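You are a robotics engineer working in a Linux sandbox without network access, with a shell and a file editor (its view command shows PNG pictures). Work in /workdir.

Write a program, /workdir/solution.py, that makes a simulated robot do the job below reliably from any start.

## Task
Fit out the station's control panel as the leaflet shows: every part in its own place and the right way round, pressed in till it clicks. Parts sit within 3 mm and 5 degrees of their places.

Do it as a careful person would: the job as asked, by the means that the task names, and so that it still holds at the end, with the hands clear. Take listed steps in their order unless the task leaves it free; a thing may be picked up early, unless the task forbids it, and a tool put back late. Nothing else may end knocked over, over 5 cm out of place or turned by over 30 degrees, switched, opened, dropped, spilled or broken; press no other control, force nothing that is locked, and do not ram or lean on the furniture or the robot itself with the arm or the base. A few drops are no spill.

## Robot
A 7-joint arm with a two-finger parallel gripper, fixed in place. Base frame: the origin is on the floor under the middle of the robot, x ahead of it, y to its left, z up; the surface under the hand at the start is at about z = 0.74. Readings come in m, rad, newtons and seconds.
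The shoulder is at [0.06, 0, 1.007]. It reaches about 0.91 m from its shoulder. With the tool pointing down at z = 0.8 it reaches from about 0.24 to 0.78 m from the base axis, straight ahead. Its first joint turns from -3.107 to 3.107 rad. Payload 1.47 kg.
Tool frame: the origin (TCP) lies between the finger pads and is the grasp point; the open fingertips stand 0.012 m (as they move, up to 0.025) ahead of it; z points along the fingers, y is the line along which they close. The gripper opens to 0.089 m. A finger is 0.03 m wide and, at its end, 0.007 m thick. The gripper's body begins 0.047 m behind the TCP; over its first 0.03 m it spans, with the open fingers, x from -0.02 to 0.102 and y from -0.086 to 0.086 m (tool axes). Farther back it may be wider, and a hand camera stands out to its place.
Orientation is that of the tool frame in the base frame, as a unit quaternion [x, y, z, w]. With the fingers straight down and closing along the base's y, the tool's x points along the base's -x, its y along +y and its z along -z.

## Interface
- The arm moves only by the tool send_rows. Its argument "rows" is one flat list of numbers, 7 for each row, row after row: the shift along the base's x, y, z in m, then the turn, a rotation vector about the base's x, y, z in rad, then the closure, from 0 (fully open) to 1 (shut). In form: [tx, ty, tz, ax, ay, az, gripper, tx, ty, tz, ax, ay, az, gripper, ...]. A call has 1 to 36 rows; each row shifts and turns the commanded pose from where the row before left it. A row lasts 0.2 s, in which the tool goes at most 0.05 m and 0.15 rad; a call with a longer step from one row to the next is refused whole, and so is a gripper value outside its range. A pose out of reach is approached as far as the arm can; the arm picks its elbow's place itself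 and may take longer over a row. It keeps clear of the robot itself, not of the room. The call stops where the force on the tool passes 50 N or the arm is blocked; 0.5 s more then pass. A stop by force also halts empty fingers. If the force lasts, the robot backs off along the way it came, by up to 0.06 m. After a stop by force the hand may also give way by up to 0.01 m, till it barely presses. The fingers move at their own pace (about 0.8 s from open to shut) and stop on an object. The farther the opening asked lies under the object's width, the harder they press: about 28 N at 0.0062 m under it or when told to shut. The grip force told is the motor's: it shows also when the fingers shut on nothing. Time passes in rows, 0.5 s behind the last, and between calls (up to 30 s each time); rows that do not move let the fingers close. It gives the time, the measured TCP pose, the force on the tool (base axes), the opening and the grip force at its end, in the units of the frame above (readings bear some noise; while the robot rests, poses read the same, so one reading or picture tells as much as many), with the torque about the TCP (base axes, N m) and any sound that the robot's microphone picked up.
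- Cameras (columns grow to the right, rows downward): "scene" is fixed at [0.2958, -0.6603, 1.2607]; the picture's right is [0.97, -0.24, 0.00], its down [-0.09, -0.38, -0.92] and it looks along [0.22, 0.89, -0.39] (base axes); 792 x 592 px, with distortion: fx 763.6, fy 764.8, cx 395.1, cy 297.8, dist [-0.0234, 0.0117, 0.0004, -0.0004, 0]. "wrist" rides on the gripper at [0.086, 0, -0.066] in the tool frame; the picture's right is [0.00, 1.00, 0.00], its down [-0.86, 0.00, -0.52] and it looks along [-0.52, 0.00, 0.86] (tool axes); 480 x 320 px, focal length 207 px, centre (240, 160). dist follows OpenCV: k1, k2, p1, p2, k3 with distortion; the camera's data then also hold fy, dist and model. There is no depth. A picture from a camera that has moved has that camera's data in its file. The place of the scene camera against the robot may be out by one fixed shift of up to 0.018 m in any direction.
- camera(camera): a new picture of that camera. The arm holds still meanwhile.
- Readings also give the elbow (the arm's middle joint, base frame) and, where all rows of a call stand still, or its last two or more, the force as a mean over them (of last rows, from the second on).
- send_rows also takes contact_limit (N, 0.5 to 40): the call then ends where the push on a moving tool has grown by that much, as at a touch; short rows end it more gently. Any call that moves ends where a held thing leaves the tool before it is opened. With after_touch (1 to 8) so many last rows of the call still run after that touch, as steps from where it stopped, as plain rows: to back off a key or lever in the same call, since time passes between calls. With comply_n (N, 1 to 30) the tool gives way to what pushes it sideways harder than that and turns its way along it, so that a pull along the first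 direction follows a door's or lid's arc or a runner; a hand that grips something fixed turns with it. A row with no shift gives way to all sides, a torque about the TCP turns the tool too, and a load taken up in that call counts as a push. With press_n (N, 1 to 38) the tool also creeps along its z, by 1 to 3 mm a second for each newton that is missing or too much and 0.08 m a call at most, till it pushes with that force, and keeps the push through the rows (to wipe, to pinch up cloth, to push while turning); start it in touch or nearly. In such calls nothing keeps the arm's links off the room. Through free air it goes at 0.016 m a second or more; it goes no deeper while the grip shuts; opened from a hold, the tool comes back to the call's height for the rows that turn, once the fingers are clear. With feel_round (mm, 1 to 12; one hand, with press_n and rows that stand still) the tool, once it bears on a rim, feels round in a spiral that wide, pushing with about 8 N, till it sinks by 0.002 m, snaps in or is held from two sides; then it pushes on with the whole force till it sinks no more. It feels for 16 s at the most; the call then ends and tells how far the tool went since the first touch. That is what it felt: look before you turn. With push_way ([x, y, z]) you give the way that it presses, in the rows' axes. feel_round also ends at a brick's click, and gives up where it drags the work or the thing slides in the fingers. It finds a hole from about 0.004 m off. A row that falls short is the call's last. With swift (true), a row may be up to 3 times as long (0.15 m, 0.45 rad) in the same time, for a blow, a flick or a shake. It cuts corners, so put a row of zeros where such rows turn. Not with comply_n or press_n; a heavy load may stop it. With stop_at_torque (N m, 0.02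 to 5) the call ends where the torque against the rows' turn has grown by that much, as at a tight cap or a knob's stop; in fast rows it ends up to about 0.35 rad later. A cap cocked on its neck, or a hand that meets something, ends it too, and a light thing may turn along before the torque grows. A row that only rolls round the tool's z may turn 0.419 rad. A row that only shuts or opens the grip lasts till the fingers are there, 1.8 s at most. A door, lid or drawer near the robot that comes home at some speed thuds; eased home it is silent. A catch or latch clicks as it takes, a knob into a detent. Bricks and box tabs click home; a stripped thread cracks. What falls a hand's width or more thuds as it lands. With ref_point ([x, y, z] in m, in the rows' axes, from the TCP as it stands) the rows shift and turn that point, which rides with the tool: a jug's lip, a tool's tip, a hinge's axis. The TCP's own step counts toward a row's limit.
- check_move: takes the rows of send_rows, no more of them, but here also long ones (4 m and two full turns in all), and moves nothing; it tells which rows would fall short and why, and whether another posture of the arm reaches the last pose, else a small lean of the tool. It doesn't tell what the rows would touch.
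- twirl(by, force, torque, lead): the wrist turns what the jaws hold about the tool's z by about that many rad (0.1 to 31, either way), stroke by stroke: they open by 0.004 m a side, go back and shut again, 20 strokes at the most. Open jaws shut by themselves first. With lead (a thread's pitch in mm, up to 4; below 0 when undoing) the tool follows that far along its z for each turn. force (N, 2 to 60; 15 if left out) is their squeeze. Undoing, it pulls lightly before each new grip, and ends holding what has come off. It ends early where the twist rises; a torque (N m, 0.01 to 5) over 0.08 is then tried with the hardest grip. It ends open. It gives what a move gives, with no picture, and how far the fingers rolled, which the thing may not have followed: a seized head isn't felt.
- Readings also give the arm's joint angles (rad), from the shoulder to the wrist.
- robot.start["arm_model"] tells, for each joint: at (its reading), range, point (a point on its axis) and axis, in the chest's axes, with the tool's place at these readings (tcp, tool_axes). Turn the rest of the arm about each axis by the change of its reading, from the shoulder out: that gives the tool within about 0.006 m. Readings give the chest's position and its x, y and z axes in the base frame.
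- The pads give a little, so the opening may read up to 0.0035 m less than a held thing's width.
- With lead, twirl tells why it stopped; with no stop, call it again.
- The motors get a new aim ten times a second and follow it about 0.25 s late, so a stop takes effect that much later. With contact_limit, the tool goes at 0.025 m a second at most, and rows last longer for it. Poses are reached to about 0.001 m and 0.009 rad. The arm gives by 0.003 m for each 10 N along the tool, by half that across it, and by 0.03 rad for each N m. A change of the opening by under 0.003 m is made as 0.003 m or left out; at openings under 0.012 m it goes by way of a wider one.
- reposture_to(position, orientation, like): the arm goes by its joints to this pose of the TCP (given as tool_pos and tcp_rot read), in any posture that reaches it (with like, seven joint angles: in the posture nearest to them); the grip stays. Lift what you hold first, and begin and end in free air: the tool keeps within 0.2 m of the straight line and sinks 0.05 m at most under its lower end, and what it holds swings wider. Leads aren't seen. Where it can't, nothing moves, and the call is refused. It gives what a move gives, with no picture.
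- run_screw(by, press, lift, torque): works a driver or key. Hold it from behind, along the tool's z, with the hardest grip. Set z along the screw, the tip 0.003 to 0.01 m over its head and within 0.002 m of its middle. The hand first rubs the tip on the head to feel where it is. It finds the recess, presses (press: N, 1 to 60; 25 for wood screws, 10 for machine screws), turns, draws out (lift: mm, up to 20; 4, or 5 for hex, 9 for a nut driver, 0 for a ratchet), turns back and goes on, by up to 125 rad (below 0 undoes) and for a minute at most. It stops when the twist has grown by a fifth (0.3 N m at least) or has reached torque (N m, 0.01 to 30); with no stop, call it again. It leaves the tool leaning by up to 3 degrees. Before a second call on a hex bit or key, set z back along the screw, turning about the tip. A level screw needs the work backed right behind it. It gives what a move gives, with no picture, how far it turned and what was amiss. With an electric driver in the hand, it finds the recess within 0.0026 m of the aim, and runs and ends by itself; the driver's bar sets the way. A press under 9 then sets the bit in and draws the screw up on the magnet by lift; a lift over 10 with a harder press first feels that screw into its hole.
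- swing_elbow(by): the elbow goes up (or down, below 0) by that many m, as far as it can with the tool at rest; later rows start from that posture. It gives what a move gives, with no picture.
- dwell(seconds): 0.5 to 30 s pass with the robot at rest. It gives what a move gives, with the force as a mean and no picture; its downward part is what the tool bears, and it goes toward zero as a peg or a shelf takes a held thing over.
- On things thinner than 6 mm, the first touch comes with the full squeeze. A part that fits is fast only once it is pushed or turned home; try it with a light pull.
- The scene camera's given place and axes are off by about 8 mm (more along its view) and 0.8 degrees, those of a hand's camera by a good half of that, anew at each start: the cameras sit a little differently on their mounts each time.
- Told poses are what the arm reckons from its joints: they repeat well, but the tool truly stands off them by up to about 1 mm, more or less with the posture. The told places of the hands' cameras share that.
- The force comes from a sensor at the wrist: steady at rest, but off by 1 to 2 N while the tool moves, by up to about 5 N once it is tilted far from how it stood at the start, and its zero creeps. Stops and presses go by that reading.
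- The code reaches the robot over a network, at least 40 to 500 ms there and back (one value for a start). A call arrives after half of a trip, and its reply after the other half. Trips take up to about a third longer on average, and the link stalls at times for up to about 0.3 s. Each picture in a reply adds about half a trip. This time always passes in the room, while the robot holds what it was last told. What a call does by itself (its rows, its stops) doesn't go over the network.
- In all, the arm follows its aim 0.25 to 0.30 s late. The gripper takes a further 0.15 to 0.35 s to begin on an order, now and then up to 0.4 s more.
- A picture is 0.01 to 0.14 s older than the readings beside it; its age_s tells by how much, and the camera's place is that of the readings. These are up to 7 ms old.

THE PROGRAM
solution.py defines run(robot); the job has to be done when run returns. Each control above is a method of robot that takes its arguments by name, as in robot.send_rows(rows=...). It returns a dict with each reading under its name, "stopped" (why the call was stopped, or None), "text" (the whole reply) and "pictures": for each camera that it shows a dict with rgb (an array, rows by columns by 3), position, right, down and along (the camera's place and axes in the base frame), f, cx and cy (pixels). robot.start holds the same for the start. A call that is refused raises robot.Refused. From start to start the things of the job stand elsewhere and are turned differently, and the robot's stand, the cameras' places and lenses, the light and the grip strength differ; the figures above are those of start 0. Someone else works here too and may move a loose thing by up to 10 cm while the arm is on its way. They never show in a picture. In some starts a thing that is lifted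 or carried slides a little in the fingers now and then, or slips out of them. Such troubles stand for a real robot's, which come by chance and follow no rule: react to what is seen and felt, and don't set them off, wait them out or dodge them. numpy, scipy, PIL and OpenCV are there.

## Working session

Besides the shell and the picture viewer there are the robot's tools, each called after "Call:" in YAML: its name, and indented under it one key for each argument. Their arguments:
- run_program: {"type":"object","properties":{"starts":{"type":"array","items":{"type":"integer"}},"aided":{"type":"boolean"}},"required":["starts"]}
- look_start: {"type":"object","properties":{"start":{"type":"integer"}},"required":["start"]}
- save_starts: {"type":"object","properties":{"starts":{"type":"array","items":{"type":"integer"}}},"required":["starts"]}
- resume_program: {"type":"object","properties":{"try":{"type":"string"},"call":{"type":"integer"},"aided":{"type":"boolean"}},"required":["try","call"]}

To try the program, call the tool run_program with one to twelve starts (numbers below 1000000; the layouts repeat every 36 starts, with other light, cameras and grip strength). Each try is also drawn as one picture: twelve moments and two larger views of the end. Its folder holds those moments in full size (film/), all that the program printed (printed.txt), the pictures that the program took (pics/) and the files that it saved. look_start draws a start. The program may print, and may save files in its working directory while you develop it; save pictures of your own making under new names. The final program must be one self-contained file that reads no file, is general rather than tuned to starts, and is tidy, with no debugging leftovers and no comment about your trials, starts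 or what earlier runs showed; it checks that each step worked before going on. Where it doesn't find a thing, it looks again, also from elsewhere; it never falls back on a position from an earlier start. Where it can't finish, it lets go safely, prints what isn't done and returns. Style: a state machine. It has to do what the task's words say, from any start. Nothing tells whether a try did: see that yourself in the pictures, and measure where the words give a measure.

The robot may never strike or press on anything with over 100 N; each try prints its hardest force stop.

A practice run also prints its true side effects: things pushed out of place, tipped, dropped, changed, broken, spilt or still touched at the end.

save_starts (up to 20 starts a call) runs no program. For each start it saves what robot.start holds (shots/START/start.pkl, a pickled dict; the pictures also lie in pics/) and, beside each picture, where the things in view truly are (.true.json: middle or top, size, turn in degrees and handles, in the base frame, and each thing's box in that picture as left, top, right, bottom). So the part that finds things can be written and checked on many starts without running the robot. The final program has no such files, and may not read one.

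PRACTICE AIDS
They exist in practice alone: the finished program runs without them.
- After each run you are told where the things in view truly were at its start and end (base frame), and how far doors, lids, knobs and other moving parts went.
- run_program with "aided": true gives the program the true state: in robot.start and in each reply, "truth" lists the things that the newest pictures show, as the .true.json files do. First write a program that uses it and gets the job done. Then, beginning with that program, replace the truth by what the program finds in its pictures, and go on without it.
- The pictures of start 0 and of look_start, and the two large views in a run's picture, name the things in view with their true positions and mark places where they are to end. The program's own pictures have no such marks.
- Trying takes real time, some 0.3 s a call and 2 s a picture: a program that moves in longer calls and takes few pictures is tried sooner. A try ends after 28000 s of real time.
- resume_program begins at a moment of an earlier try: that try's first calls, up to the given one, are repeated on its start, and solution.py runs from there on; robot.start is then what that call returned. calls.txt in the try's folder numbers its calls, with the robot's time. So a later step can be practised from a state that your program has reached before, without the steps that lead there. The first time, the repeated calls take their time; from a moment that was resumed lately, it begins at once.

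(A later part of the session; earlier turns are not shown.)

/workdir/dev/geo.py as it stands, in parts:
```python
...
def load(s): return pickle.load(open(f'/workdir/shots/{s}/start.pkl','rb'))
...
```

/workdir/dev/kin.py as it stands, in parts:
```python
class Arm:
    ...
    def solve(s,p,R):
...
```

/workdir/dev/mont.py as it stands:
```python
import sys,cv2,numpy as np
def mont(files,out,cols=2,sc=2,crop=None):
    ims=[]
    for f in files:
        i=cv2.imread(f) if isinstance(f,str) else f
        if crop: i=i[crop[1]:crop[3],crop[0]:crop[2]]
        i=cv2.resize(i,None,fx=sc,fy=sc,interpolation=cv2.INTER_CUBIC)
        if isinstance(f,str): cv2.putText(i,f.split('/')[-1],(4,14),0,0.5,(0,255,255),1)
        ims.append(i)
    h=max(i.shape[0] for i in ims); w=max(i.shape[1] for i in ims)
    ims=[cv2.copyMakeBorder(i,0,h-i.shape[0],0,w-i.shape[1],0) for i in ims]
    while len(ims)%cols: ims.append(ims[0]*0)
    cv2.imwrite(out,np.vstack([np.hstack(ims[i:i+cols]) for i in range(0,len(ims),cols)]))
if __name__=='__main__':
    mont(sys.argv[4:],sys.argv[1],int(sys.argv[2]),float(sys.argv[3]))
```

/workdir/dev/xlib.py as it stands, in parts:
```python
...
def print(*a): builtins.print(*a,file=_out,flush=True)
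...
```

```bash
mkdir -p /workdir/src; cd /workdir; cat > src/a_head.py <<'E'
"""Fit out the control panel as its leaflet shows.

A state machine finds the panel and the loose parts with the wrist camera, by fitting box
models to its pictures.  Part by part, in the leaflet's order, it stands the part up on a
free spot of the bench, takes it from above, measures how it sits in the fingers, plugs it
in and presses it home.  Lengths are in metres, except in the shapes, which are in mm.
"""
import itertools

import cv2
import numpy as np
from scipy import ndimage
from scipy.spatial.transform import Rotation

MM = 0.001
BENCH_Z = 0.74
EX, EY, UP = np.eye(3)


# ---------------------------------------------------------------- poses

def unit(v):
    return v / (np.linalg.norm(v, axis=-1, keepdims=True) + 1e-12)


def turn(rotvec):
    return cv2.Rodrigues(np.asarray(rotvec, float))[0]


def turn_of(R):
    return Rotation.from_matrix(R).as_rotvec()


def pose(R=None, p=(0, 0, 0)):
    T = np.eye(4)
    if R is not None:
        T[:3, :3] = R
    T[:3, 3] = p
    return T


def inverse(T):
    return pose(T[:3, :3].T, -T[:3, :3].T @ T[:3, 3])


def carry(T, points):
    return points @ T[:3, :3].T + T[:3, 3]


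def shifted(T, by):
    return pose(T[:3, :3], T[:3, 3] + by)


def heading(v):
    return float(np.arctan2(v[1], v[0]))


def wrap(angle):
    return (angle + np.pi) % (2 * np.pi) - np.pi


def gap_between(A, B):
    """Distance and angle between two poses."""
    cos = (np.sum(A[:3, :3] * B[:3, :3]) - 1) / 2
    return np.linalg.norm(A[:3, 3] - B[:3, 3]), np.arccos(np.clip(cos, -1, 1))

E
cat > src/b_shapes.py <<'E'

# ---------------------------------------------------------------- shapes

COLOURS = {
    'bench': (122, 140, 155), 'black': (18, 18, 20), 'coal': (30, 32, 36), 'grey': (125, 125, 125),
    'white': (205, 203, 195), 'green': (20, 130, 55), 'red': (175, 25, 20), 'blue': (20, 85, 175),
    'orange': (205, 115, 25), 'amber': (210, 100, 20), 'purple': (95, 35, 135), 'yellow': (205, 170, 15),
    'steel': (150, 150, 150), 'plate': (175, 175, 175), 'duct': (145, 143, 143), 'rail': (150, 140, 125),
    'rack': (42, 55, 62), 'gold': (200, 155, 60), 'socket': (28, 58, 150), 'beige': (130, 125, 105),
    'paper': (200, 197, 185), 'vent': (25, 25, 25), 'print': (120, 120, 120),
}
COLOUR_NAMES = list(COLOURS)
PALETTE = np.array(list(COLOURS.values()), np.float32)
FILM = 0.06


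def box(x, y, z, colour, bevel=0.0):
    """One box from three ranges; a single number is a width about zero."""
    ranges = [sorted(r) if np.ndim(r) else (-r / 2, r / 2) for r in (x, y, z)]
    return [(*np.transpose(ranges), colour, bevel)]


def about(middle, width):
    return middle - width / 2, middle + width / 2


def walls(x, y, outer, inner, z, colour):
    """The four walls of a pocket centred on x, y."""
    out = []
    for s in (-1, 1):
        out += box((x + s * inner[0] / 2, x + s * outer[0] / 2), about(y, outer[1]), z, colour)
        out += box(about(x, inner[0]), (y + s * inner[1] / 2, y + s * outer[1] / 2), z, colour)
    return out


class Shape:
    """A rigid thing made of coloured boxes, with points spread along its edges."""

    def __init__(self, boxes, spacing=1.5):
        self.lo = np.array([b[0] for b in boxes]) * MM
        self.hi = np.array([b[1] for b in boxes]) * MM
        self.colour = np.array([COLOUR_NAMES.index(b[2]) for b in boxes])
        self.bounds = np.array([self.lo.min(0), self.hi.max(0)])
        self.middle = self.bounds.mean(0)
        self.size = self.bounds[1] - self.bounds[0]
        points, axes, owners, sides = [], [], [], []
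        for i, (lo, hi) in enumerate(zip(self.lo, self.hi)):
            size, inset = hi - lo, boxes[i][3] * MM
            for axis, s1, s2 in itertools.product(range(3), (-1, 1), (-1, 1)):
                side = np.roll([0, s1, s2], axis)
                if size[axis] < 1.5 * MM or np.any((size < 0.2 * MM) & (side < 0)):
                    continue
                n = max(1, int(size[axis] / (spacing * MM)) - 1)
                along = (np.arange(n) - (n - 1) / 2) * spacing * MM
                points.append((lo + hi) / 2 + side * (size / 2 - inset) + np.outer(along, np.eye(3)[axis]))
                axes += [axis] * n
                owners += [i] * n
                sides += [side] * n
        self.edge_point = np.vstack(points)
        self.edge_axis, self.edge_owner, self.edge_side = np.array(axes), np.array(owners), np.array(sides)

    def cast(self, origin, rays):
        """For each ray: where along it the shape is first met (inf for never), which box, which axis."""
        step = (1 / np.where(np.abs(rays) < 1e-9, 1e-9, rays)).astype(np.float32)
        lo, hi = (self.lo - origin).astype(np.float32), (self.hi - origin).astype(np.float32)
        enter, leave = 0, np.inf
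        for k in range(3):
            a, b = np.outer(step[:, k], lo[:, k]), np.outer(step[:, k], hi[:, k])
            enter, leave = np.maximum(enter, np.minimum(a, b)), np.minimum(leave, np.maximum(a, b))
        enter[enter >= leave] = np.inf
        first = enter.argmin(1)
        axis = np.minimum(lo[first] * step, hi[first] * step).argmax(1)
        return enter[np.arange(len(rays)), first], first, axis


def module_shape(width, top, colour, crown):
    out = box(width, 50, (8, top), colour, 0.25) + box(width - 5, 45, (0, 8), 'black')
    out += box(width - 3, (-24, -17), (top, top + FILM), 'black' if colour == 'white' else 'white')
    for z in np.arange(16, top - 6, 5):
        out += box(width - 8, (25, 25 + FILM), about(z, 1.6), 'vent')
    if crown == 'socket':
        out += walls(0, 5, (17.6, 35.6), (12.8, 30.8), (top, top + 6), 'black')
    elif crown == 'slot':
        out += walls(0, 5, (31, 10), (25, 4), (top, top + 11), 'steel')
    return Shape(out)


def terminal_shape(colour):
    out = box(16, 34, (6, 24), colour, 0.2) + box(12, 30, (0, 6), colour)
    for y in np.arange(-12.5, 13, 5):
        out += box(about(4, 3.4), about(y, 3.4), (24, 24 + FILM), 'black')
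        out += box(about(-3.6, 3.2), about(y, 3.2), (24, 24.3), 'steel')
    return Shape(out, 1.2)


RELAY_PINS = ((-7.5, -9), (7.5, -9), (-5, 9), (5, 9))


def relay_shape():
    out = box(22, 28, (11, 43), 'orange', 0.35) + box(22, 28, (7, 11), 'black')
    out += box(10, (-12, -5), (43, 44), 'blue')
    for x, y in RELAY_PINS:
        out += box(about(x, 2.2), about(y, 2.2), (0, 7), 'steel')
    return Shape(out, 1.2)


def fuse_shape(colour):
    return Shape(box(15, 30, (7, 25), colour, 0.3) + box(11, 26, (0, 7), 'black'), 1.2)


def card_shape():
    return Shape(box(24, 2.8, (0, 32), 'yellow'), 1.2)


def holder_shape():
    return Shape(box(54, 20, (0, 4), 'black') + walls(0, 0, (31, 10), (25, 4), (4, 12), 'black'))


BAYS = ((-81, 42), (-37, 42), (-1, 28), (29, 28), (59, 28), (87, 24))
RELAY_X = (-122, -80, -38, 4)
FUSE_X = (56, 90, 124)
RACK_Y, RAIL_Y = 38, -60
BAY_FLOOR, RELAY_TOP, FUSE_FLOOR = 20, 32, 25


def panel_shape():
    out = box(310, 210, (4, 7), 'plate') + box(268, (86, 102), (7, 24), 'duct')
    out += box(288, about(RACK_Y, 35), (7, 12), 'rail') + box(288, about(RAIL_Y, 35), (7, 12), 'rail')
    left, right, top = -104, 101, BAY_FLOOR + 8
    out += box((left, right), about(RACK_Y, 56), (12, BAY_FLOOR), 'rack')
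    for s in (-1, 1):
        out += box((left, right), (RACK_Y + s * 22.9, RACK_Y + s * 25.5), (BAY_FLOOR, top), 'rack')
    ends = [left] + [x + s * (w - 4.2) / 2 for x, w in BAYS for s in (-1, 1)] + [right]
    for a, b in zip(ends[::2], ends[1::2]):
        out += box((a, b), about(RACK_Y, 45.8), (BAY_FLOOR, top), 'rack')
    for x, _ in BAYS:
        out += box(about(x, 6), about(RACK_Y, 30), (BAY_FLOOR, BAY_FLOOR + FILM), 'gold')
    for x in (-112, 109):
        out += box(about(x, 9), about(RACK_Y, 42), (12, 30), 'duct')
    for x in RELAY_X:
        out += box(about(x, 28), about(RAIL_Y, 60), (7, 22), 'socket')
        out += box(about(x, 28), about(RAIL_Y, 32), (22, RELAY_TOP), 'socket')
        for u, v in RELAY_PINS:
            out += box(about(x + u, 4), about(RAIL_Y + v, 4), (RELAY_TOP, RELAY_TOP + FILM), 'black')
    for x in FUSE_X:
        out += box(about(x, 18), about(RAIL_Y, 56), (7, FUSE_FLOOR), 'beige')
        out += walls(x, RAIL_Y, (17, 32), (12, 27), (FUSE_FLOOR, FUSE_FLOOR + 7), 'beige')
    return Shape(out, 2.0)


def fingertip_reach(opening):
    """How far the fingertips stand ahead of the TCP at this opening."""
    return np.sqrt(0.055 ** 2 - (opening / 2 - 0.009) ** 2) - 0.030


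def hand_shape(opening):
    """The fingers as the wrist camera sees them, a little too large, in the tool frame."""
    w, t = opening / MM / 2, fingertip_reach(opening) / MM
    out = []
    for s in (-1, 1):
        for x, y, z in ((32, (0, 8.5), (40, -1)), (20, (6, 14.5), (42, 3)), (32, (0, 21), (56, 36)),
                        (30, (10, 34), (75, 47)), (24, (20, 52), (90, 58)), (30, (-20, 10), (75, 50))):
            out += box(x, (s * (w + y[0]), s * (w + y[1])), (t - z[0], t - z[1]), 'black')
    return Shape(out, 50)

E
cat > src/c_vision.py <<'E'

# ---------------------------------------------------------------- pictures and edge fitting

class View:
    """A wrist picture.  Its camera is the told one, put right by the mount's measured error."""

    def __init__(self, picture, tool, opening, mount):
        axes = np.array([picture['right'], picture['down'], picture['along']], float).T
        self.told = pose(Rotation.from_matrix(axes).as_matrix(), picture['position'])
        self.f, self.centre = picture['f'], np.array([picture['cx'], picture['cy']]) - 0.5
        self.raw = np.asarray(picture['rgb'], np.float32)
        self.image = self.raw
        self.height, self.width = self.raw.shape[:2]
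        self.tool, self.opening, self.mount = tool, opening, mount
        self.hand = (hand_shape(opening), tool)

    @property
    def camera(self):
        return self.told @ self.mount

    def project(self, points):
        """Pixels and depths of points in the base frame."""
        local = carry(inverse(self.camera), points)
        depth = np.maximum(local[..., 2], 1e-3)
        return local[..., :2] / depth[..., None] * self.f + self.centre, local[..., 2]

    def rays(self, pixels):
        flat = (np.asarray(pixels, float) - self.centre) / self.f
        return np.concatenate([flat, np.ones_like(flat[..., :1])], -1) @ self.camera[:3, :3].T

    def onto(self, pixels, z):
        """Where the pixels' rays meet the level plane at height z."""
        rays, eye = self.rays(pixels), self.camera[:3, 3]
        return eye + rays * (z - eye[2]) / np.minimum(rays[..., 2:], -1e-3)

    def shows(self, pixels, border=2):
        return np.all((pixels >= border) & (pixels < np.array([self.width, self.height]) - 1 - border), -1)

    def hidden(self, points, blockers):
        """Which points lie behind the fingers or one of the blockers (shape, pose)."""
        eye = self.camera[:3, 3]
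        out = np.zeros(len(points), bool)
        rays = unit(points - eye)
        for shape, T in [self.hand] + list(blockers):
            offset = carry(T, shape.middle) - eye
            reach = max(offset @ offset - shape.size @ shape.size / 4, 0)
            near = np.flatnonzero(rays @ offset >= np.sqrt(reach)) if reach else np.arange(len(points))
            if len(near):
                back = inverse(T)
                out[near] |= shape.cast(carry(back, eye), (points[near] - eye) @ T[:3, :3])[0] < 0.995
        return out


def sample(image, pixels):
    """Bilinear values of an image at an array of pixels with two leading dimensions."""
    pixels = np.asarray(pixels, np.float32)
    return cv2.remap(image, pixels, None, cv2.INTER_LINEAR, borderMode=cv2.BORDER_REPLICATE)


class Outline:
    """The edges of a shape that a view should show, and the colour step expected across each."""

    def __init__(self, view, shape, T, blockers=(), on_bench=True):
        eye = carry(inverse(T), view.camera[:3, 3])
        rays = shape.edge_point - eye
        pixels, depth = view.project(carry(T, shape.edge_point))
        facing = (rays * shape.edge_side < 0).any(1)
        index = np.flatnonzero(view.shows(pixels, 4) & (depth > 0.02) & facing)
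        rays, depth = rays[index], depth[index]
        across = unit(np.cross(np.eye(3)[shape.edge_axis[index]], rays))
        offset = across * (0.8 * depth / view.f)[:, None]
        hits = [shape.cast(eye, rays + s * offset) for s in (-1, 1)]
        own = [(box_ == shape.edge_owner[index]) & (np.abs(t - 1) * depth < 4 * MM) for t, box_, _ in hits]
        covered = [(t - 1) * depth < -4 * MM for t, _, _ in hits]
        colours = [np.where(np.isfinite(t), shape.colour[box_], 0) for t, box_, _ in hits]
        backdrop = ~np.isfinite(hits[0][0]) | ~np.isfinite(hits[1][0])
        alike = (colours[0] == colours[1]) & (hits[0][2] == hits[1][2])
        keep = (own[0] | own[1]) & ~covered[0] & ~covered[1] & ~alike
        for s in (-2.5, 2.5):
            keep[keep] &= ~view.hidden(carry(T, (eye + rays + s * offset)[keep]), blockers)
        step = (PALETTE[colours[1]] - PALETTE[colours[0]])[keep]
        signed = np.linalg.norm(step, axis=1) > 55
        if not on_bench:
            signed &= ~backdrop[keep]
        self.view, self.index = view, index[keep]
        self.points, self.across = shape.edge_point[self.index], across[keep]
        self.along = np.eye(3)[shape.edge_axis[self.index]]
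        self.step, self.signed = unit(step), signed
        self.weight = np.where((colours[0] == colours[1])[keep], 0.4, 1.0)

    def search(self, T, reach):
        """Look across each edge for the picture's own edge, up to reach pixels away."""
        view, world = self.view, carry(T, self.points)
        pixels = view.project(world)[0]
        tangent = unit(view.project(world + self.along @ T[:3, :3].T * MM)[0] - pixels)
        normal = tangent[:, ::-1] * (1, -1)
        outward = view.project(world + self.across @ T[:3, :3].T * MM)[0] - pixels
        normal *= np.sign(np.sum(normal * outward, 1))[:, None]
        s = np.arange(-np.ceil(reach) - 1.5, np.ceil(reach) + 1.6, 0.5)
        line = pixels[:, None] + normal[:, None] * s[:, None]
        profile = sum(sample(view.image, line + k * tangent[:, None]) for k in (-1, 0, 1)) / 3
        slope = profile[:, 3:] - profile[:, :-3]
        s = s[3:] - 0.75
        size = np.linalg.norm(slope, axis=2)
        power = np.where(self.signed[:, None], np.einsum('nsc,nc->ns', slope, self.step), size)
        mid = power[:, 1:-1]
        peak = (mid >= power[:, :-2]) & (mid > power[:, 2:]) & (mid > 0)
        merit = np.sqrt(np.maximum(mid, 0)) * peak * np.exp(-0.5 * (s[1:-1] / (0.7 * reach)) ** 2)
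        best, rows = merit.argmax(1) + 1, np.arange(len(pixels))
        a, b, c = (power[rows, best + k] for k in (-1, 0, 1))
        shift = s[best] + 0.5 * np.clip(0.5 * (a - c) / np.minimum(a - 2 * b + c, -1e-6), -0.5, 0.5)
        self.normal, self.found = normal, pixels + normal * shift[:, None]
        self.trust = np.clip((b - 4) / 16, 0, 1) * (merit.max(1) > 0) * self.weight

    def errors(self, T):
        """Pixel errors, the points in the base frame, and each error's gradient by its point."""
        view, world = self.view, carry(T, self.points)
        pixels, depth = view.project(world)
        flat = (pixels - view.centre) / view.f
        local = np.c_[self.normal, -np.sum(self.normal * flat, 1)] * (view.f / depth)[:, None]
        return np.sum((pixels - self.found) * self.normal, 1), world, local @ view.camera[:3, :3].T


def robust(errors, scale):
    return np.maximum(1 - (errors / scale) ** 2, 0) ** 2


def nudged(T, step, pivot):
    R = turn(step[3:])
    return pose(R @ T[:3, :3], R @ (T[:3, 3] - pivot) + pivot + step[:3])


def fit_edges(views, shape, T, slack, reaches=(5, 3, 2, 1.5), blockers=(), on_bench=True, axes=None):
    """Refine a pose.  slack: how far it may move (3 shifts, 3 turns) along axes (the base's).

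    Returns the pose and the share of the expected edges that the pictures bear out.
    """
    basis = np.kron(np.eye(2), np.eye(3) if axes is None else axes)
    prior = basis @ np.diag(1 / np.square(slack)) @ basis.T
    moved, share = np.zeros(6), 0.0
    for reach in reaches:
        outlines = [o for o in (Outline(v, shape, T, blockers, on_bench) for v in views) if len(o.points) > 5]
        if not outlines:
            return T, 0.0
        for outline in outlines:
            outline.search(T, reach)
        trust = np.concatenate([o.trust for o in outlines])
        for _ in range(3):
            errors, world, gradient = (np.concatenate(a) for a in zip(*(o.errors(T) for o in outlines)))
            pivot = carry(T, shape.middle)
            J = np.c_[gradient, np.cross(world - pivot, gradient)]
            w = trust * robust(errors, 1.2 * reach)
            step = -np.linalg.solve(J.T @ (J * w[:, None]) + prior, J.T @ (w * errors) + prior @ moved)
            T, moved = nudged(T, step, pivot), moved + step
        share = np.sum(trust * robust(errors, 2.0)) / sum(o.weight.sum() for o in outlines)
    return T, float(share)


def fit_mount(views, shape, T, mount, reaches, blockers=()):
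    """Refine a level thing's pose together with the camera mount's error, which is changed in place."""
    prior = np.diag(1 / np.square([0.05, 0.05, 0.01, 0.002, 0.002, 0.2, 0.01, 0.01, 0.01, 0.02, 0.02, 0.02]))
    share = 0.0
    for reach in reaches:
        outlines = [o for o in (Outline(v, shape, T, blockers) for v in views) if len(o.points) > 5]
        for outline in outlines:
            outline.search(T, reach)
        for _ in range(3):
            H, g, good = prior.copy(), np.zeros(12), 0.0
            for outline in outlines:
                errors, world, gradient = outline.errors(T)
                camera = outline.view.camera
                local, local_gradient = carry(inverse(camera), world), gradient @ camera[:3, :3]
                J = np.c_[gradient, np.cross(world - T[:3, 3], gradient),
                          -local_gradient, -np.cross(local, local_gradient)]
                w = outline.trust * robust(errors, 1.2 * reach)
                H += J.T @ (J * w[:, None])
                g += J.T @ (w * errors)
                good += np.sum(outline.trust * robust(errors, 2.0))
            step = -np.linalg.solve(H, g)
            T = nudged(T, step[:6], T[:3, 3])
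            mount[:] = mount @ pose(turn(step[9:]), step[6:9])
        share = good / max(sum(o.weight.sum() for o in outlines), 1)
    return T, float(share)

E
cat > dev/dv.py <<'E'
import sys,pickle,json,time,glob,os
sys.path.insert(0,'/workdir/dev')
from mont import mont
for _f in sorted(glob.glob('/workdir/src/*.py')): exec(compile(open(_f).read(),_f,'exec'))
np.set_printoptions(suppress=True,precision=4,linewidth=170)
def mkview(r,mount,cam='wrist'):
    st=r.get('state',r); p=r['pictures'][cam]
    if cam=='scene':
        p=dict(p); K=np.array([[p['f'],0,p['cx']],[0,p['fy'],p['cy']],[0,0,1]]); K2=K.copy(); K2[1,1]=p['f']
        p['rgb']=cv2.undistort(p['rgb'],K,np.array(p['dist']),None,K2)
    return View(p,pose(Rotation.from_quat(st['tcp_rot']).as_matrix(),st['tool_pos']),st['gripper_width'],mount)
def draw(v,items,sc=3,crop=None,found=False,gamma=0.75,blockers=()):
    im=cv2.resize((255*(np.clip(v.raw,0,255)/255)**gamma).astype(np.uint8)[...,::-1],None,fx=sc,fy=sc,interpolation=cv2.INTER_CUBIC); im=np.ascontiguousarray(im); P=[]
    for sh,T in items:
        o=Outline(v,sh,T,blockers)
        if not len(o.points): continue
        px=v.project(carry(T,o.points))[0]; P.append(px)
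        o.search(T,2); e=o.errors(T)[0]
        for q,ee,tr in zip(px,e,o.trust):
            cv2.circle(im,tuple(int(round(a)) for a in (q+.5)*sc-.5),1 if sc>2 else 0,(0,255,0) if abs(ee)<0.7 and tr>0.1 else (255,0,255),-1)
    if crop and P:
        c=(np.vstack(P).min(0)+np.vstack(P).max(0))/2*sc; im=cv2.getRectSubPix(im,(crop,crop),(float(round(c[0]))+.5,float(round(c[1]))+.5))
    return im
def fit_dims(groups,shape,iters=(3,2,2,1.5,1.5),free_mount=None,on_bench=True):
    """groups: list of [views,T]; frees all box faces; returns lo,hi offsets"""
    B=len(shape.lo); N=6*B+6*len(groups)+6
    tot=np.zeros(6*B)
    for reach in iters:
        H=np.zeros((N,N)); g=np.zeros(N)
        for gi,(views,T) in enumerate(groups):
            for v in views:
                o=Outline(v,shape,T,(),on_bench)
                if len(o.points)<5: continue
                o.search(T,reach); e,w_,gr=o.errors(T); w=o.trust*robust(e,1.2*reach)
                J=np.zeros((len(e),N)); gl=gr@T[:3,:3]; side=shape.edge_side[o.index]; ow=shape.edge_owner[o.index]
                for k in range(3):
                    m=np.flatnonzero(side[:,k]!=0); J[m,ow[m]*6+k+3*(side[m,k]>0)]=gl[m,k]
                J[:,6*B+6*gi:6*B+6*gi+6]=np.c_[gr,np.cross(w_-T[:3,3],gr)]
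                if free_mount is not None:
                    lo=carry(inverse(v.camera),w_); lg=gr@v.camera[:3,:3]; J[:,-6:]=np.c_[-lg,-np.cross(lo,lg)]
                H+=J.T@(J*w[:,None]); g+=J.T@(w*e)
        info=np.diag(H)[:6*B].copy()
        pr=np.r_[np.full(6*B,1/0.002**2),np.full(N-6*B,1/0.05**2)]
        if free_mount is not None:
            for gi in range(len(groups)): pr[6*B+6*gi+2:6*B+6*gi+5]=1e14
        g[:6*B]+=pr[:6*B]*tot
        s=-np.linalg.solve(H+np.diag(pr),g); tot+=s[:6*B]; d=s[:6*B].reshape(B,2,3)
        thin=(shape.hi-shape.lo)<0.2*MM; d[:,0][thin]=d[:,1][thin]
        shape.lo+=d[:,0]; shape.hi+=d[:,1]
        sd=shape.edge_side; shape.edge_point+=np.where(sd<0,d[shape.edge_owner,0],0)+np.where(sd>0,d[shape.edge_owner,1],0)
        for gi,gp in enumerate(groups): gp[1]=nudged(gp[1],s[6*B+6*gi:6*B+6*gi+6],gp[1][:3,3])
        if free_mount is not None: free_mount[:]=free_mount@pose(turn(s[-3:]),s[-6:-3])
    sg=(1/np.sqrt(info+1)).reshape(B,2,3)
    for b in range(B):
        print(b,COLOUR_NAMES[shape.colour[b]],' | '.join(' '.join(f'{a[b,k]*1000:7.2f}'+('?' if sg[b,j,k]>0.0004 else ' ') for j,a in enumerate((shape.lo,shape.hi))) for k in range(3)))
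E
cat > dev/t1.py <<'E'
from dv import *
L=pickle.load(open('runs/008_start0/log.pkl','rb')); mount=np.eye(4)
V=[mkview(r,mount) for t,r in L if t=='panel']
sh=panel_shape(); print(len(sh.lo),len(sh.edge_point))
T=pose(turn([0,0,-np.pi/4]),[0.471,0.322,0.74])
t=time.time(); T,s=fit_mount(V,sh,T,mount,(8,6,4,3,2,2)); print(time.time()-t,s,T,mount[:3,3],np.degrees(turn_of(mount[:3,:3])))
mont([draw(V[i],[(sh,T)],2) for i in (20,5,13,8)],'v/a.png',2,1)
E
python3 dev/t1.py
```

```text
61 7856
5.740826606750488 0.522830974193265 [[ 0.7092  0.705  -0.0068  0.4667]
 [-0.705   0.7091 -0.0094  0.3255]
 [-0.0018  0.0115  0.9999  0.7455]
 [ 0.      0.      0.      1.    ]] [-0.0007 -0.0005 -0.0065] [-0.2442 -0.864   0.0143]
```

View /workdir/v/a.png

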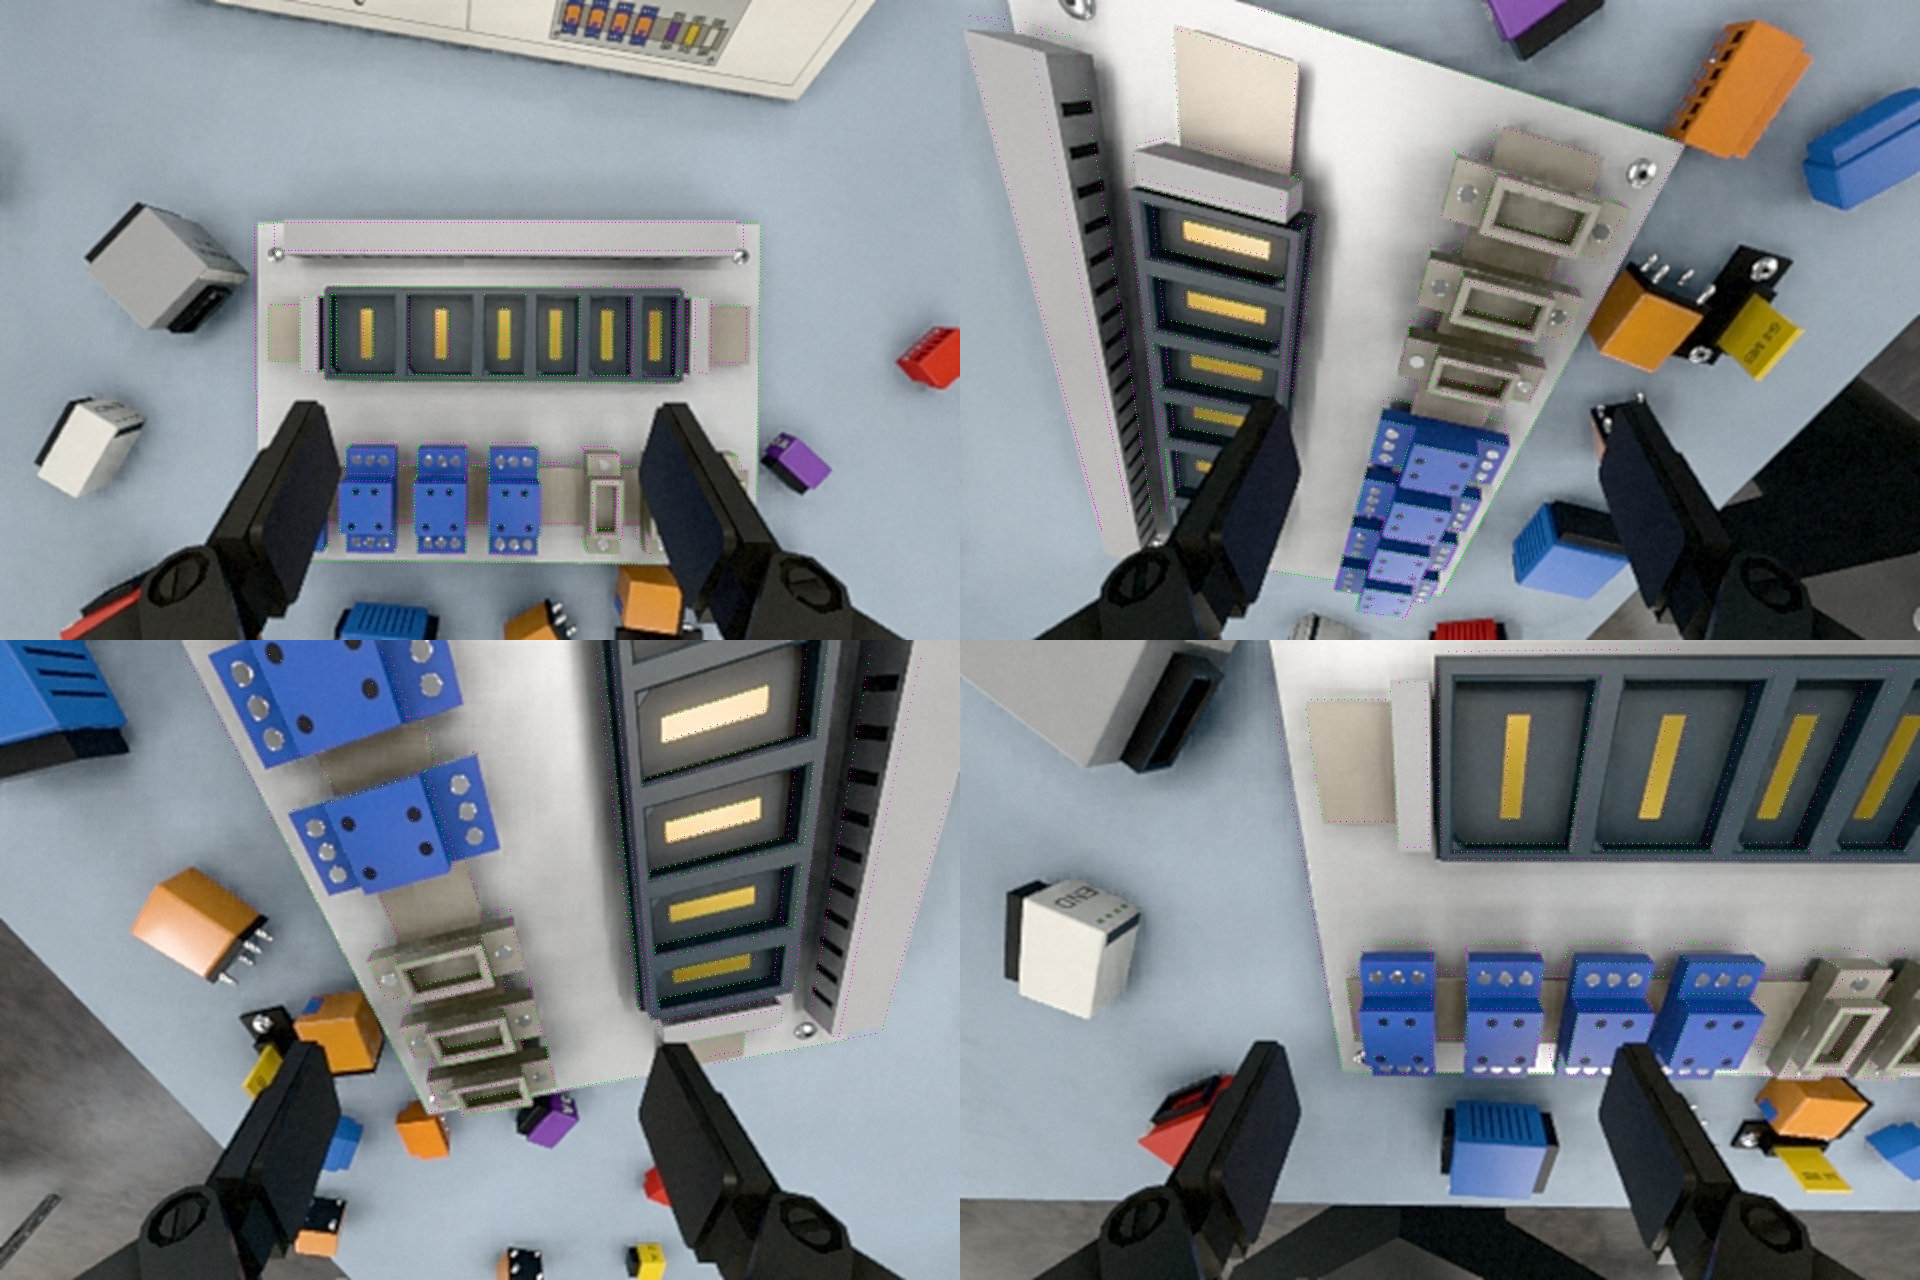

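```bash
cd /workdir; sed -i 's/\[0.05, 0.05, 0.01, 0.002, 0.002, 0.2, 0.01/[0.05, 0.05, 0.01, 1e-7, 1e-7, 0.2, 0.01/' src/c_vision.py; cat > dev/t1.py <<'E'
from dv import *
L=pickle.load(open('runs/008_start0/log.pkl','rb')); mount=np.eye(4)
V=[mkview(r,mount) for t,r in L if t=='panel']
sh=panel_shape()
T=pose(turn([0,0,-np.pi/4]),[0.467,0.3255,0.74])
T,s=fit_mount(V,sh,T,mount,(8,6,4,3,2,2)); print(s,T[:3,3],np.degrees(heading(T[:,0])),mount[:3,3],np.degrees(turn_of(mount[:3,:3])))
G=[[V,T]]; fit_dims(G,sh,(4,4,3,3,2,2,1.5,1.5),mount); T=G[0][1]
T,s=fit_mount(V,sh,T,mount,(2,)); print(s,T[:3,3],np.degrees(heading(T[:,0])),mount[:3,3],np.degrees(turn_of(mount[:3,:3])))
for v in V:
    T2,s=fit_edges([v],sh,T,[.01]*3+[.05]*3,(2,1.5)); c=np.linalg.solve(T,np.r_[v.tool[:2,3],0.77,1])[:3]
    print(round(s,2),(1000*(carry(T2,c)-carry(T,c))).round(2),np.degrees(turn_of(T2[:3,:3]@T[:3,:3].T)).round(2))
mont([draw(V[i],[(sh,T)],2) for i in (20,5,13,8)],'v/a.png',2,1)
E
python3 dev/t1.py
```

```text
0.5190265995083723 [0.4664 0.3253 0.7453] -44.65431744606075 [-0.001  -0.001  -0.0068] [-0.3784 -0.811  -0.075 ]
0 plate -154.64   155.47  | -104.18   106.04  |    6.16     6.70 
1 duct -133.87   130.24  |   83.80   103.96  |    7.13    24.74 
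2 rail -144.51   145.65  |   20.34    55.73  |    5.70    14.02 
3 rail -144.13   145.59  |  -77.64   -42.43  |    4.95    14.02 
4 rack -106.25   101.29  |   10.09    65.71  |   14.32    20.00 
5 rack -104.47    99.36  |   11.87    15.33  |   20.19    28.07 
6 rack -104.63    99.69  |   59.93    63.93  |   20.62    27.80 
7 rack -107.10   -99.57  |   15.82    60.02  |   21.63    30.18 
8 rack  -64.27   -56.79  |   14.78?   61.36? |   20.46    27.40 
9 rack  -20.29   -12.97  |   14.39?   60.86? |   20.34    27.36 
10 rack    9.66    17.15  |   14.74?   60.32  |   20.52    27.61 
11 rack   39.64    46.95  |   15.01?   60.87? |   20.48    27.53 
12 rack   69.51    77.39  |   14.53?   60.76? |   20.67    27.56 
13 rack   94.21   102.14  |   15.93    60.04  |   22.07    30.06 
14 gold  -85.68   -79.13  |   23.60    52.17  |   20.45?   20.51 
15 gold  -41.77   -35.26  |   23.57    52.14  |   20.36?   20.42 
16 gold   -4.75     1.77  |   23.62    52.16  |   20.42?   20.48 
17 gold   25.22    31.72  |   23.63    52.18  |   20.48?   20.54 
18 gold   55.15    61.69  |   23.63    52.18  |   20.47?   20.53 
19 gold   83.12    89.74  |   23.66    52.24  |   20.37?   20.43 
20 duct -117.37  -107.05  |   15.95    59.89  |   14.01    30.34 
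21 duct  102.11   112.42  |   16.02    59.89  |   14.72    30.20 
22 socket -135.87  -107.01  |  -90.91   -29.12  |   14.36    22.11 
23 socket -135.84  -107.09  |  -74.53   -45.60  |   22.24    32.02 
24 black -131.09  -127.43  |  -71.76   -67.95  |   32.59?   32.65 
25 black -115.44  -111.80  |  -71.63   -68.01  |   32.63?   32.69 
26 black -128.43  -124.72  |  -52.17   -48.40  |   32.58?   32.64 
27 black -118.12  -114.33  |  -52.12   -48.40  |   32.58?   32.64 
28 socket  -93.80   -65.11  |  -90.93   -29.18  |   14.18    22.09 
29 socket  -93.87   -64.91  |  -74.46   -45.50  |   22.46    32.24 
30 black  -89.08   -85.41  |  -71.73   -67.96  |   32.60?   32.66 
31 black  -73.49   -69.83  |  -71.63   -68.05  |   32.58?   32.64 
32 black  -86.48   -82.80  |  -52.19   -48.38  |   32.53?   32.59 
33 black  -76.09   -72.37  |  -52.14   -48.39  |   32.57?   32.63 
34 socket  -51.89   -23.02  |  -90.93   -29.26  |    7.33    22.08 
35 socket  -51.78   -22.93  |  -74.61   -45.55  |   22.39    32.21 
36 black  -47.15   -43.38  |  -71.77   -67.93  |   32.66?   32.72 
37 black  -31.50   -27.81  |  -71.70   -68.05  |   32.63?   32.69 
38 black  -44.59   -40.76  |  -52.21   -48.35  |   32.61?   32.67 
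39 black  -34.25   -30.37  |  -52.19   -48.39  |   32.60?   32.66 
40 socket   -9.97    18.87  |  -90.88   -29.18  |    6.73    22.10 
41 socket  -10.03    18.89  |  -74.56   -45.61  |   22.26    32.02 
42 black   -5.20    -1.39  |  -71.76   -67.93  |   32.70?   32.76 
43 black   10.41    14.14  |  -71.69   -67.98  |   32.67?   32.73 
44 black   -2.58     1.19  |  -52.24   -48.34  |   32.56?   32.62 
45 black    7.77    11.56  |  -52.16   -48.35  |   32.61?   32.67 
46 beige   46.91    66.08  |  -88.88   -31.14  |    7.70    23.18 
47 beige   47.34    51.09  |  -76.36   -43.57  |   30.10    30.26 
48 beige   49.17?   62.55? |  -74.24   -73.73  |   23.02    28.82 
49 beige   64.03    64.14  |  -76.77   -43.53  |   27.26    32.55 
50 beige   50.21?   61.54? |  -46.89   -43.55  |   23.28    29.82 
51 beige   80.71   100.12  |  -88.81   -31.05  |    8.87    23.28 
52 beige   81.25    84.03  |  -76.52   -43.48  |   29.92    30.40 
53 beige   84.27    96.56  |  -74.86   -72.82  |   23.95    32.55 
54 beige   96.71    99.20  |  -76.79   -43.39  |   28.38    30.99 
55 beige   84.48?   96.27? |  -46.80   -43.45  |   23.33    29.92 
56 beige  114.83   133.96  |  -88.96   -31.07  |    8.92    23.09 
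57 beige  115.29   118.12  |  -76.32?  -43.55  |   29.72    30.45 
58 beige  118.86?  129.51  |  -73.57   -73.44  |   23.17?   29.23 
59 beige  129.33   133.73  |  -76.50   -43.51  |   24.45    30.07 
60 beige  115.78   131.61? |  -46.78   -43.42  |   23.43    29.92 
0.8180255541151403 [0.4664 0.3251 0.7453] -44.99128455844598 [-0.0014 -0.0006 -0.007 ] [-0.2494 -0.712  -0.0845]
0.84 [ 0.06 -0.12  0.19] [-0.06 -0.   -0.  ]
0.84 [ 0.11 -0.03  0.26] [0.04 0.02 0.02]
0.83 [ 0.25  0.13 -0.04] [ 0.04  0.05 -0.02]
0.81 [-0.    0.05 -0.05] [-0.01  0.06  0.  ]
0.83 [-0.18  0.04  0.01] [-0.06  0.01  0.04]
0.8 [-0.12  0.12  0.42] [-0.03  0.    0.01]
0.85 [-0.05 -0.03 -0.1 ] [ 0.01  0.   -0.  ]
0.88 [ 0.24 -0.41 -0.24] [-0.01  0.14 -0.  ]
0.85 [-0.05 -0.07 -0.07] [-0.08  0.01 -0.03]
0.84 [ 0.07 -0.12  0.09] [-0.04  0.01  0.03]
0.87 [ 0.04 -0.16 -0.1 ] [ 0.01  0.02 -0.02]
0.86 [-0.01  0.11  0.01] [ 0.05 -0.07  0.05]
0.85 [0.04 0.17 0.19] [-0.01 -0.03 -0.09]
0.79 [ 0.02 -0.02  0.31] [-0.05 -0.01 -0.02]
0.85 [-0.03 -0.09 -0.  ] [-0.12  0.04 -0.04]
0.82 [-0.45  0.78 -0.07] [-0.04  0.09  0.07]
0.83 [-0.06 -0.03 -0.02] [-0.02  0.05 -0.05]
0.81 [-0.37  0.01 -0.  ] [-0.04  0.09 -0.01]
0.83 [ 0.04  0.02 -0.39] [-0.01  0.01 -0.01]
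0.79 [ 0.42 -0.32 -0.05] [ 0.04  0.01 -0.01]
0.88 [ 0.07 -0.18  0.02] [ 0.14 -0.09  0.04]
0.86 [-0.06 -0.13 -0.01] [-0.08 -0.02  0.04]
0.89 [-0.08 -0.08  0.04] [-0.03 -0.01 -0.01]
0.83 [-0.11  0.16 -0.1 ] [-0.04 -0.03  0.03]
0.89 [0.11 0.06 0.02] [ 0.1  -0.01 -0.02]
0.85 [-0.08 -0.11  0.04] [ 0.    0.11 -0.02]
```

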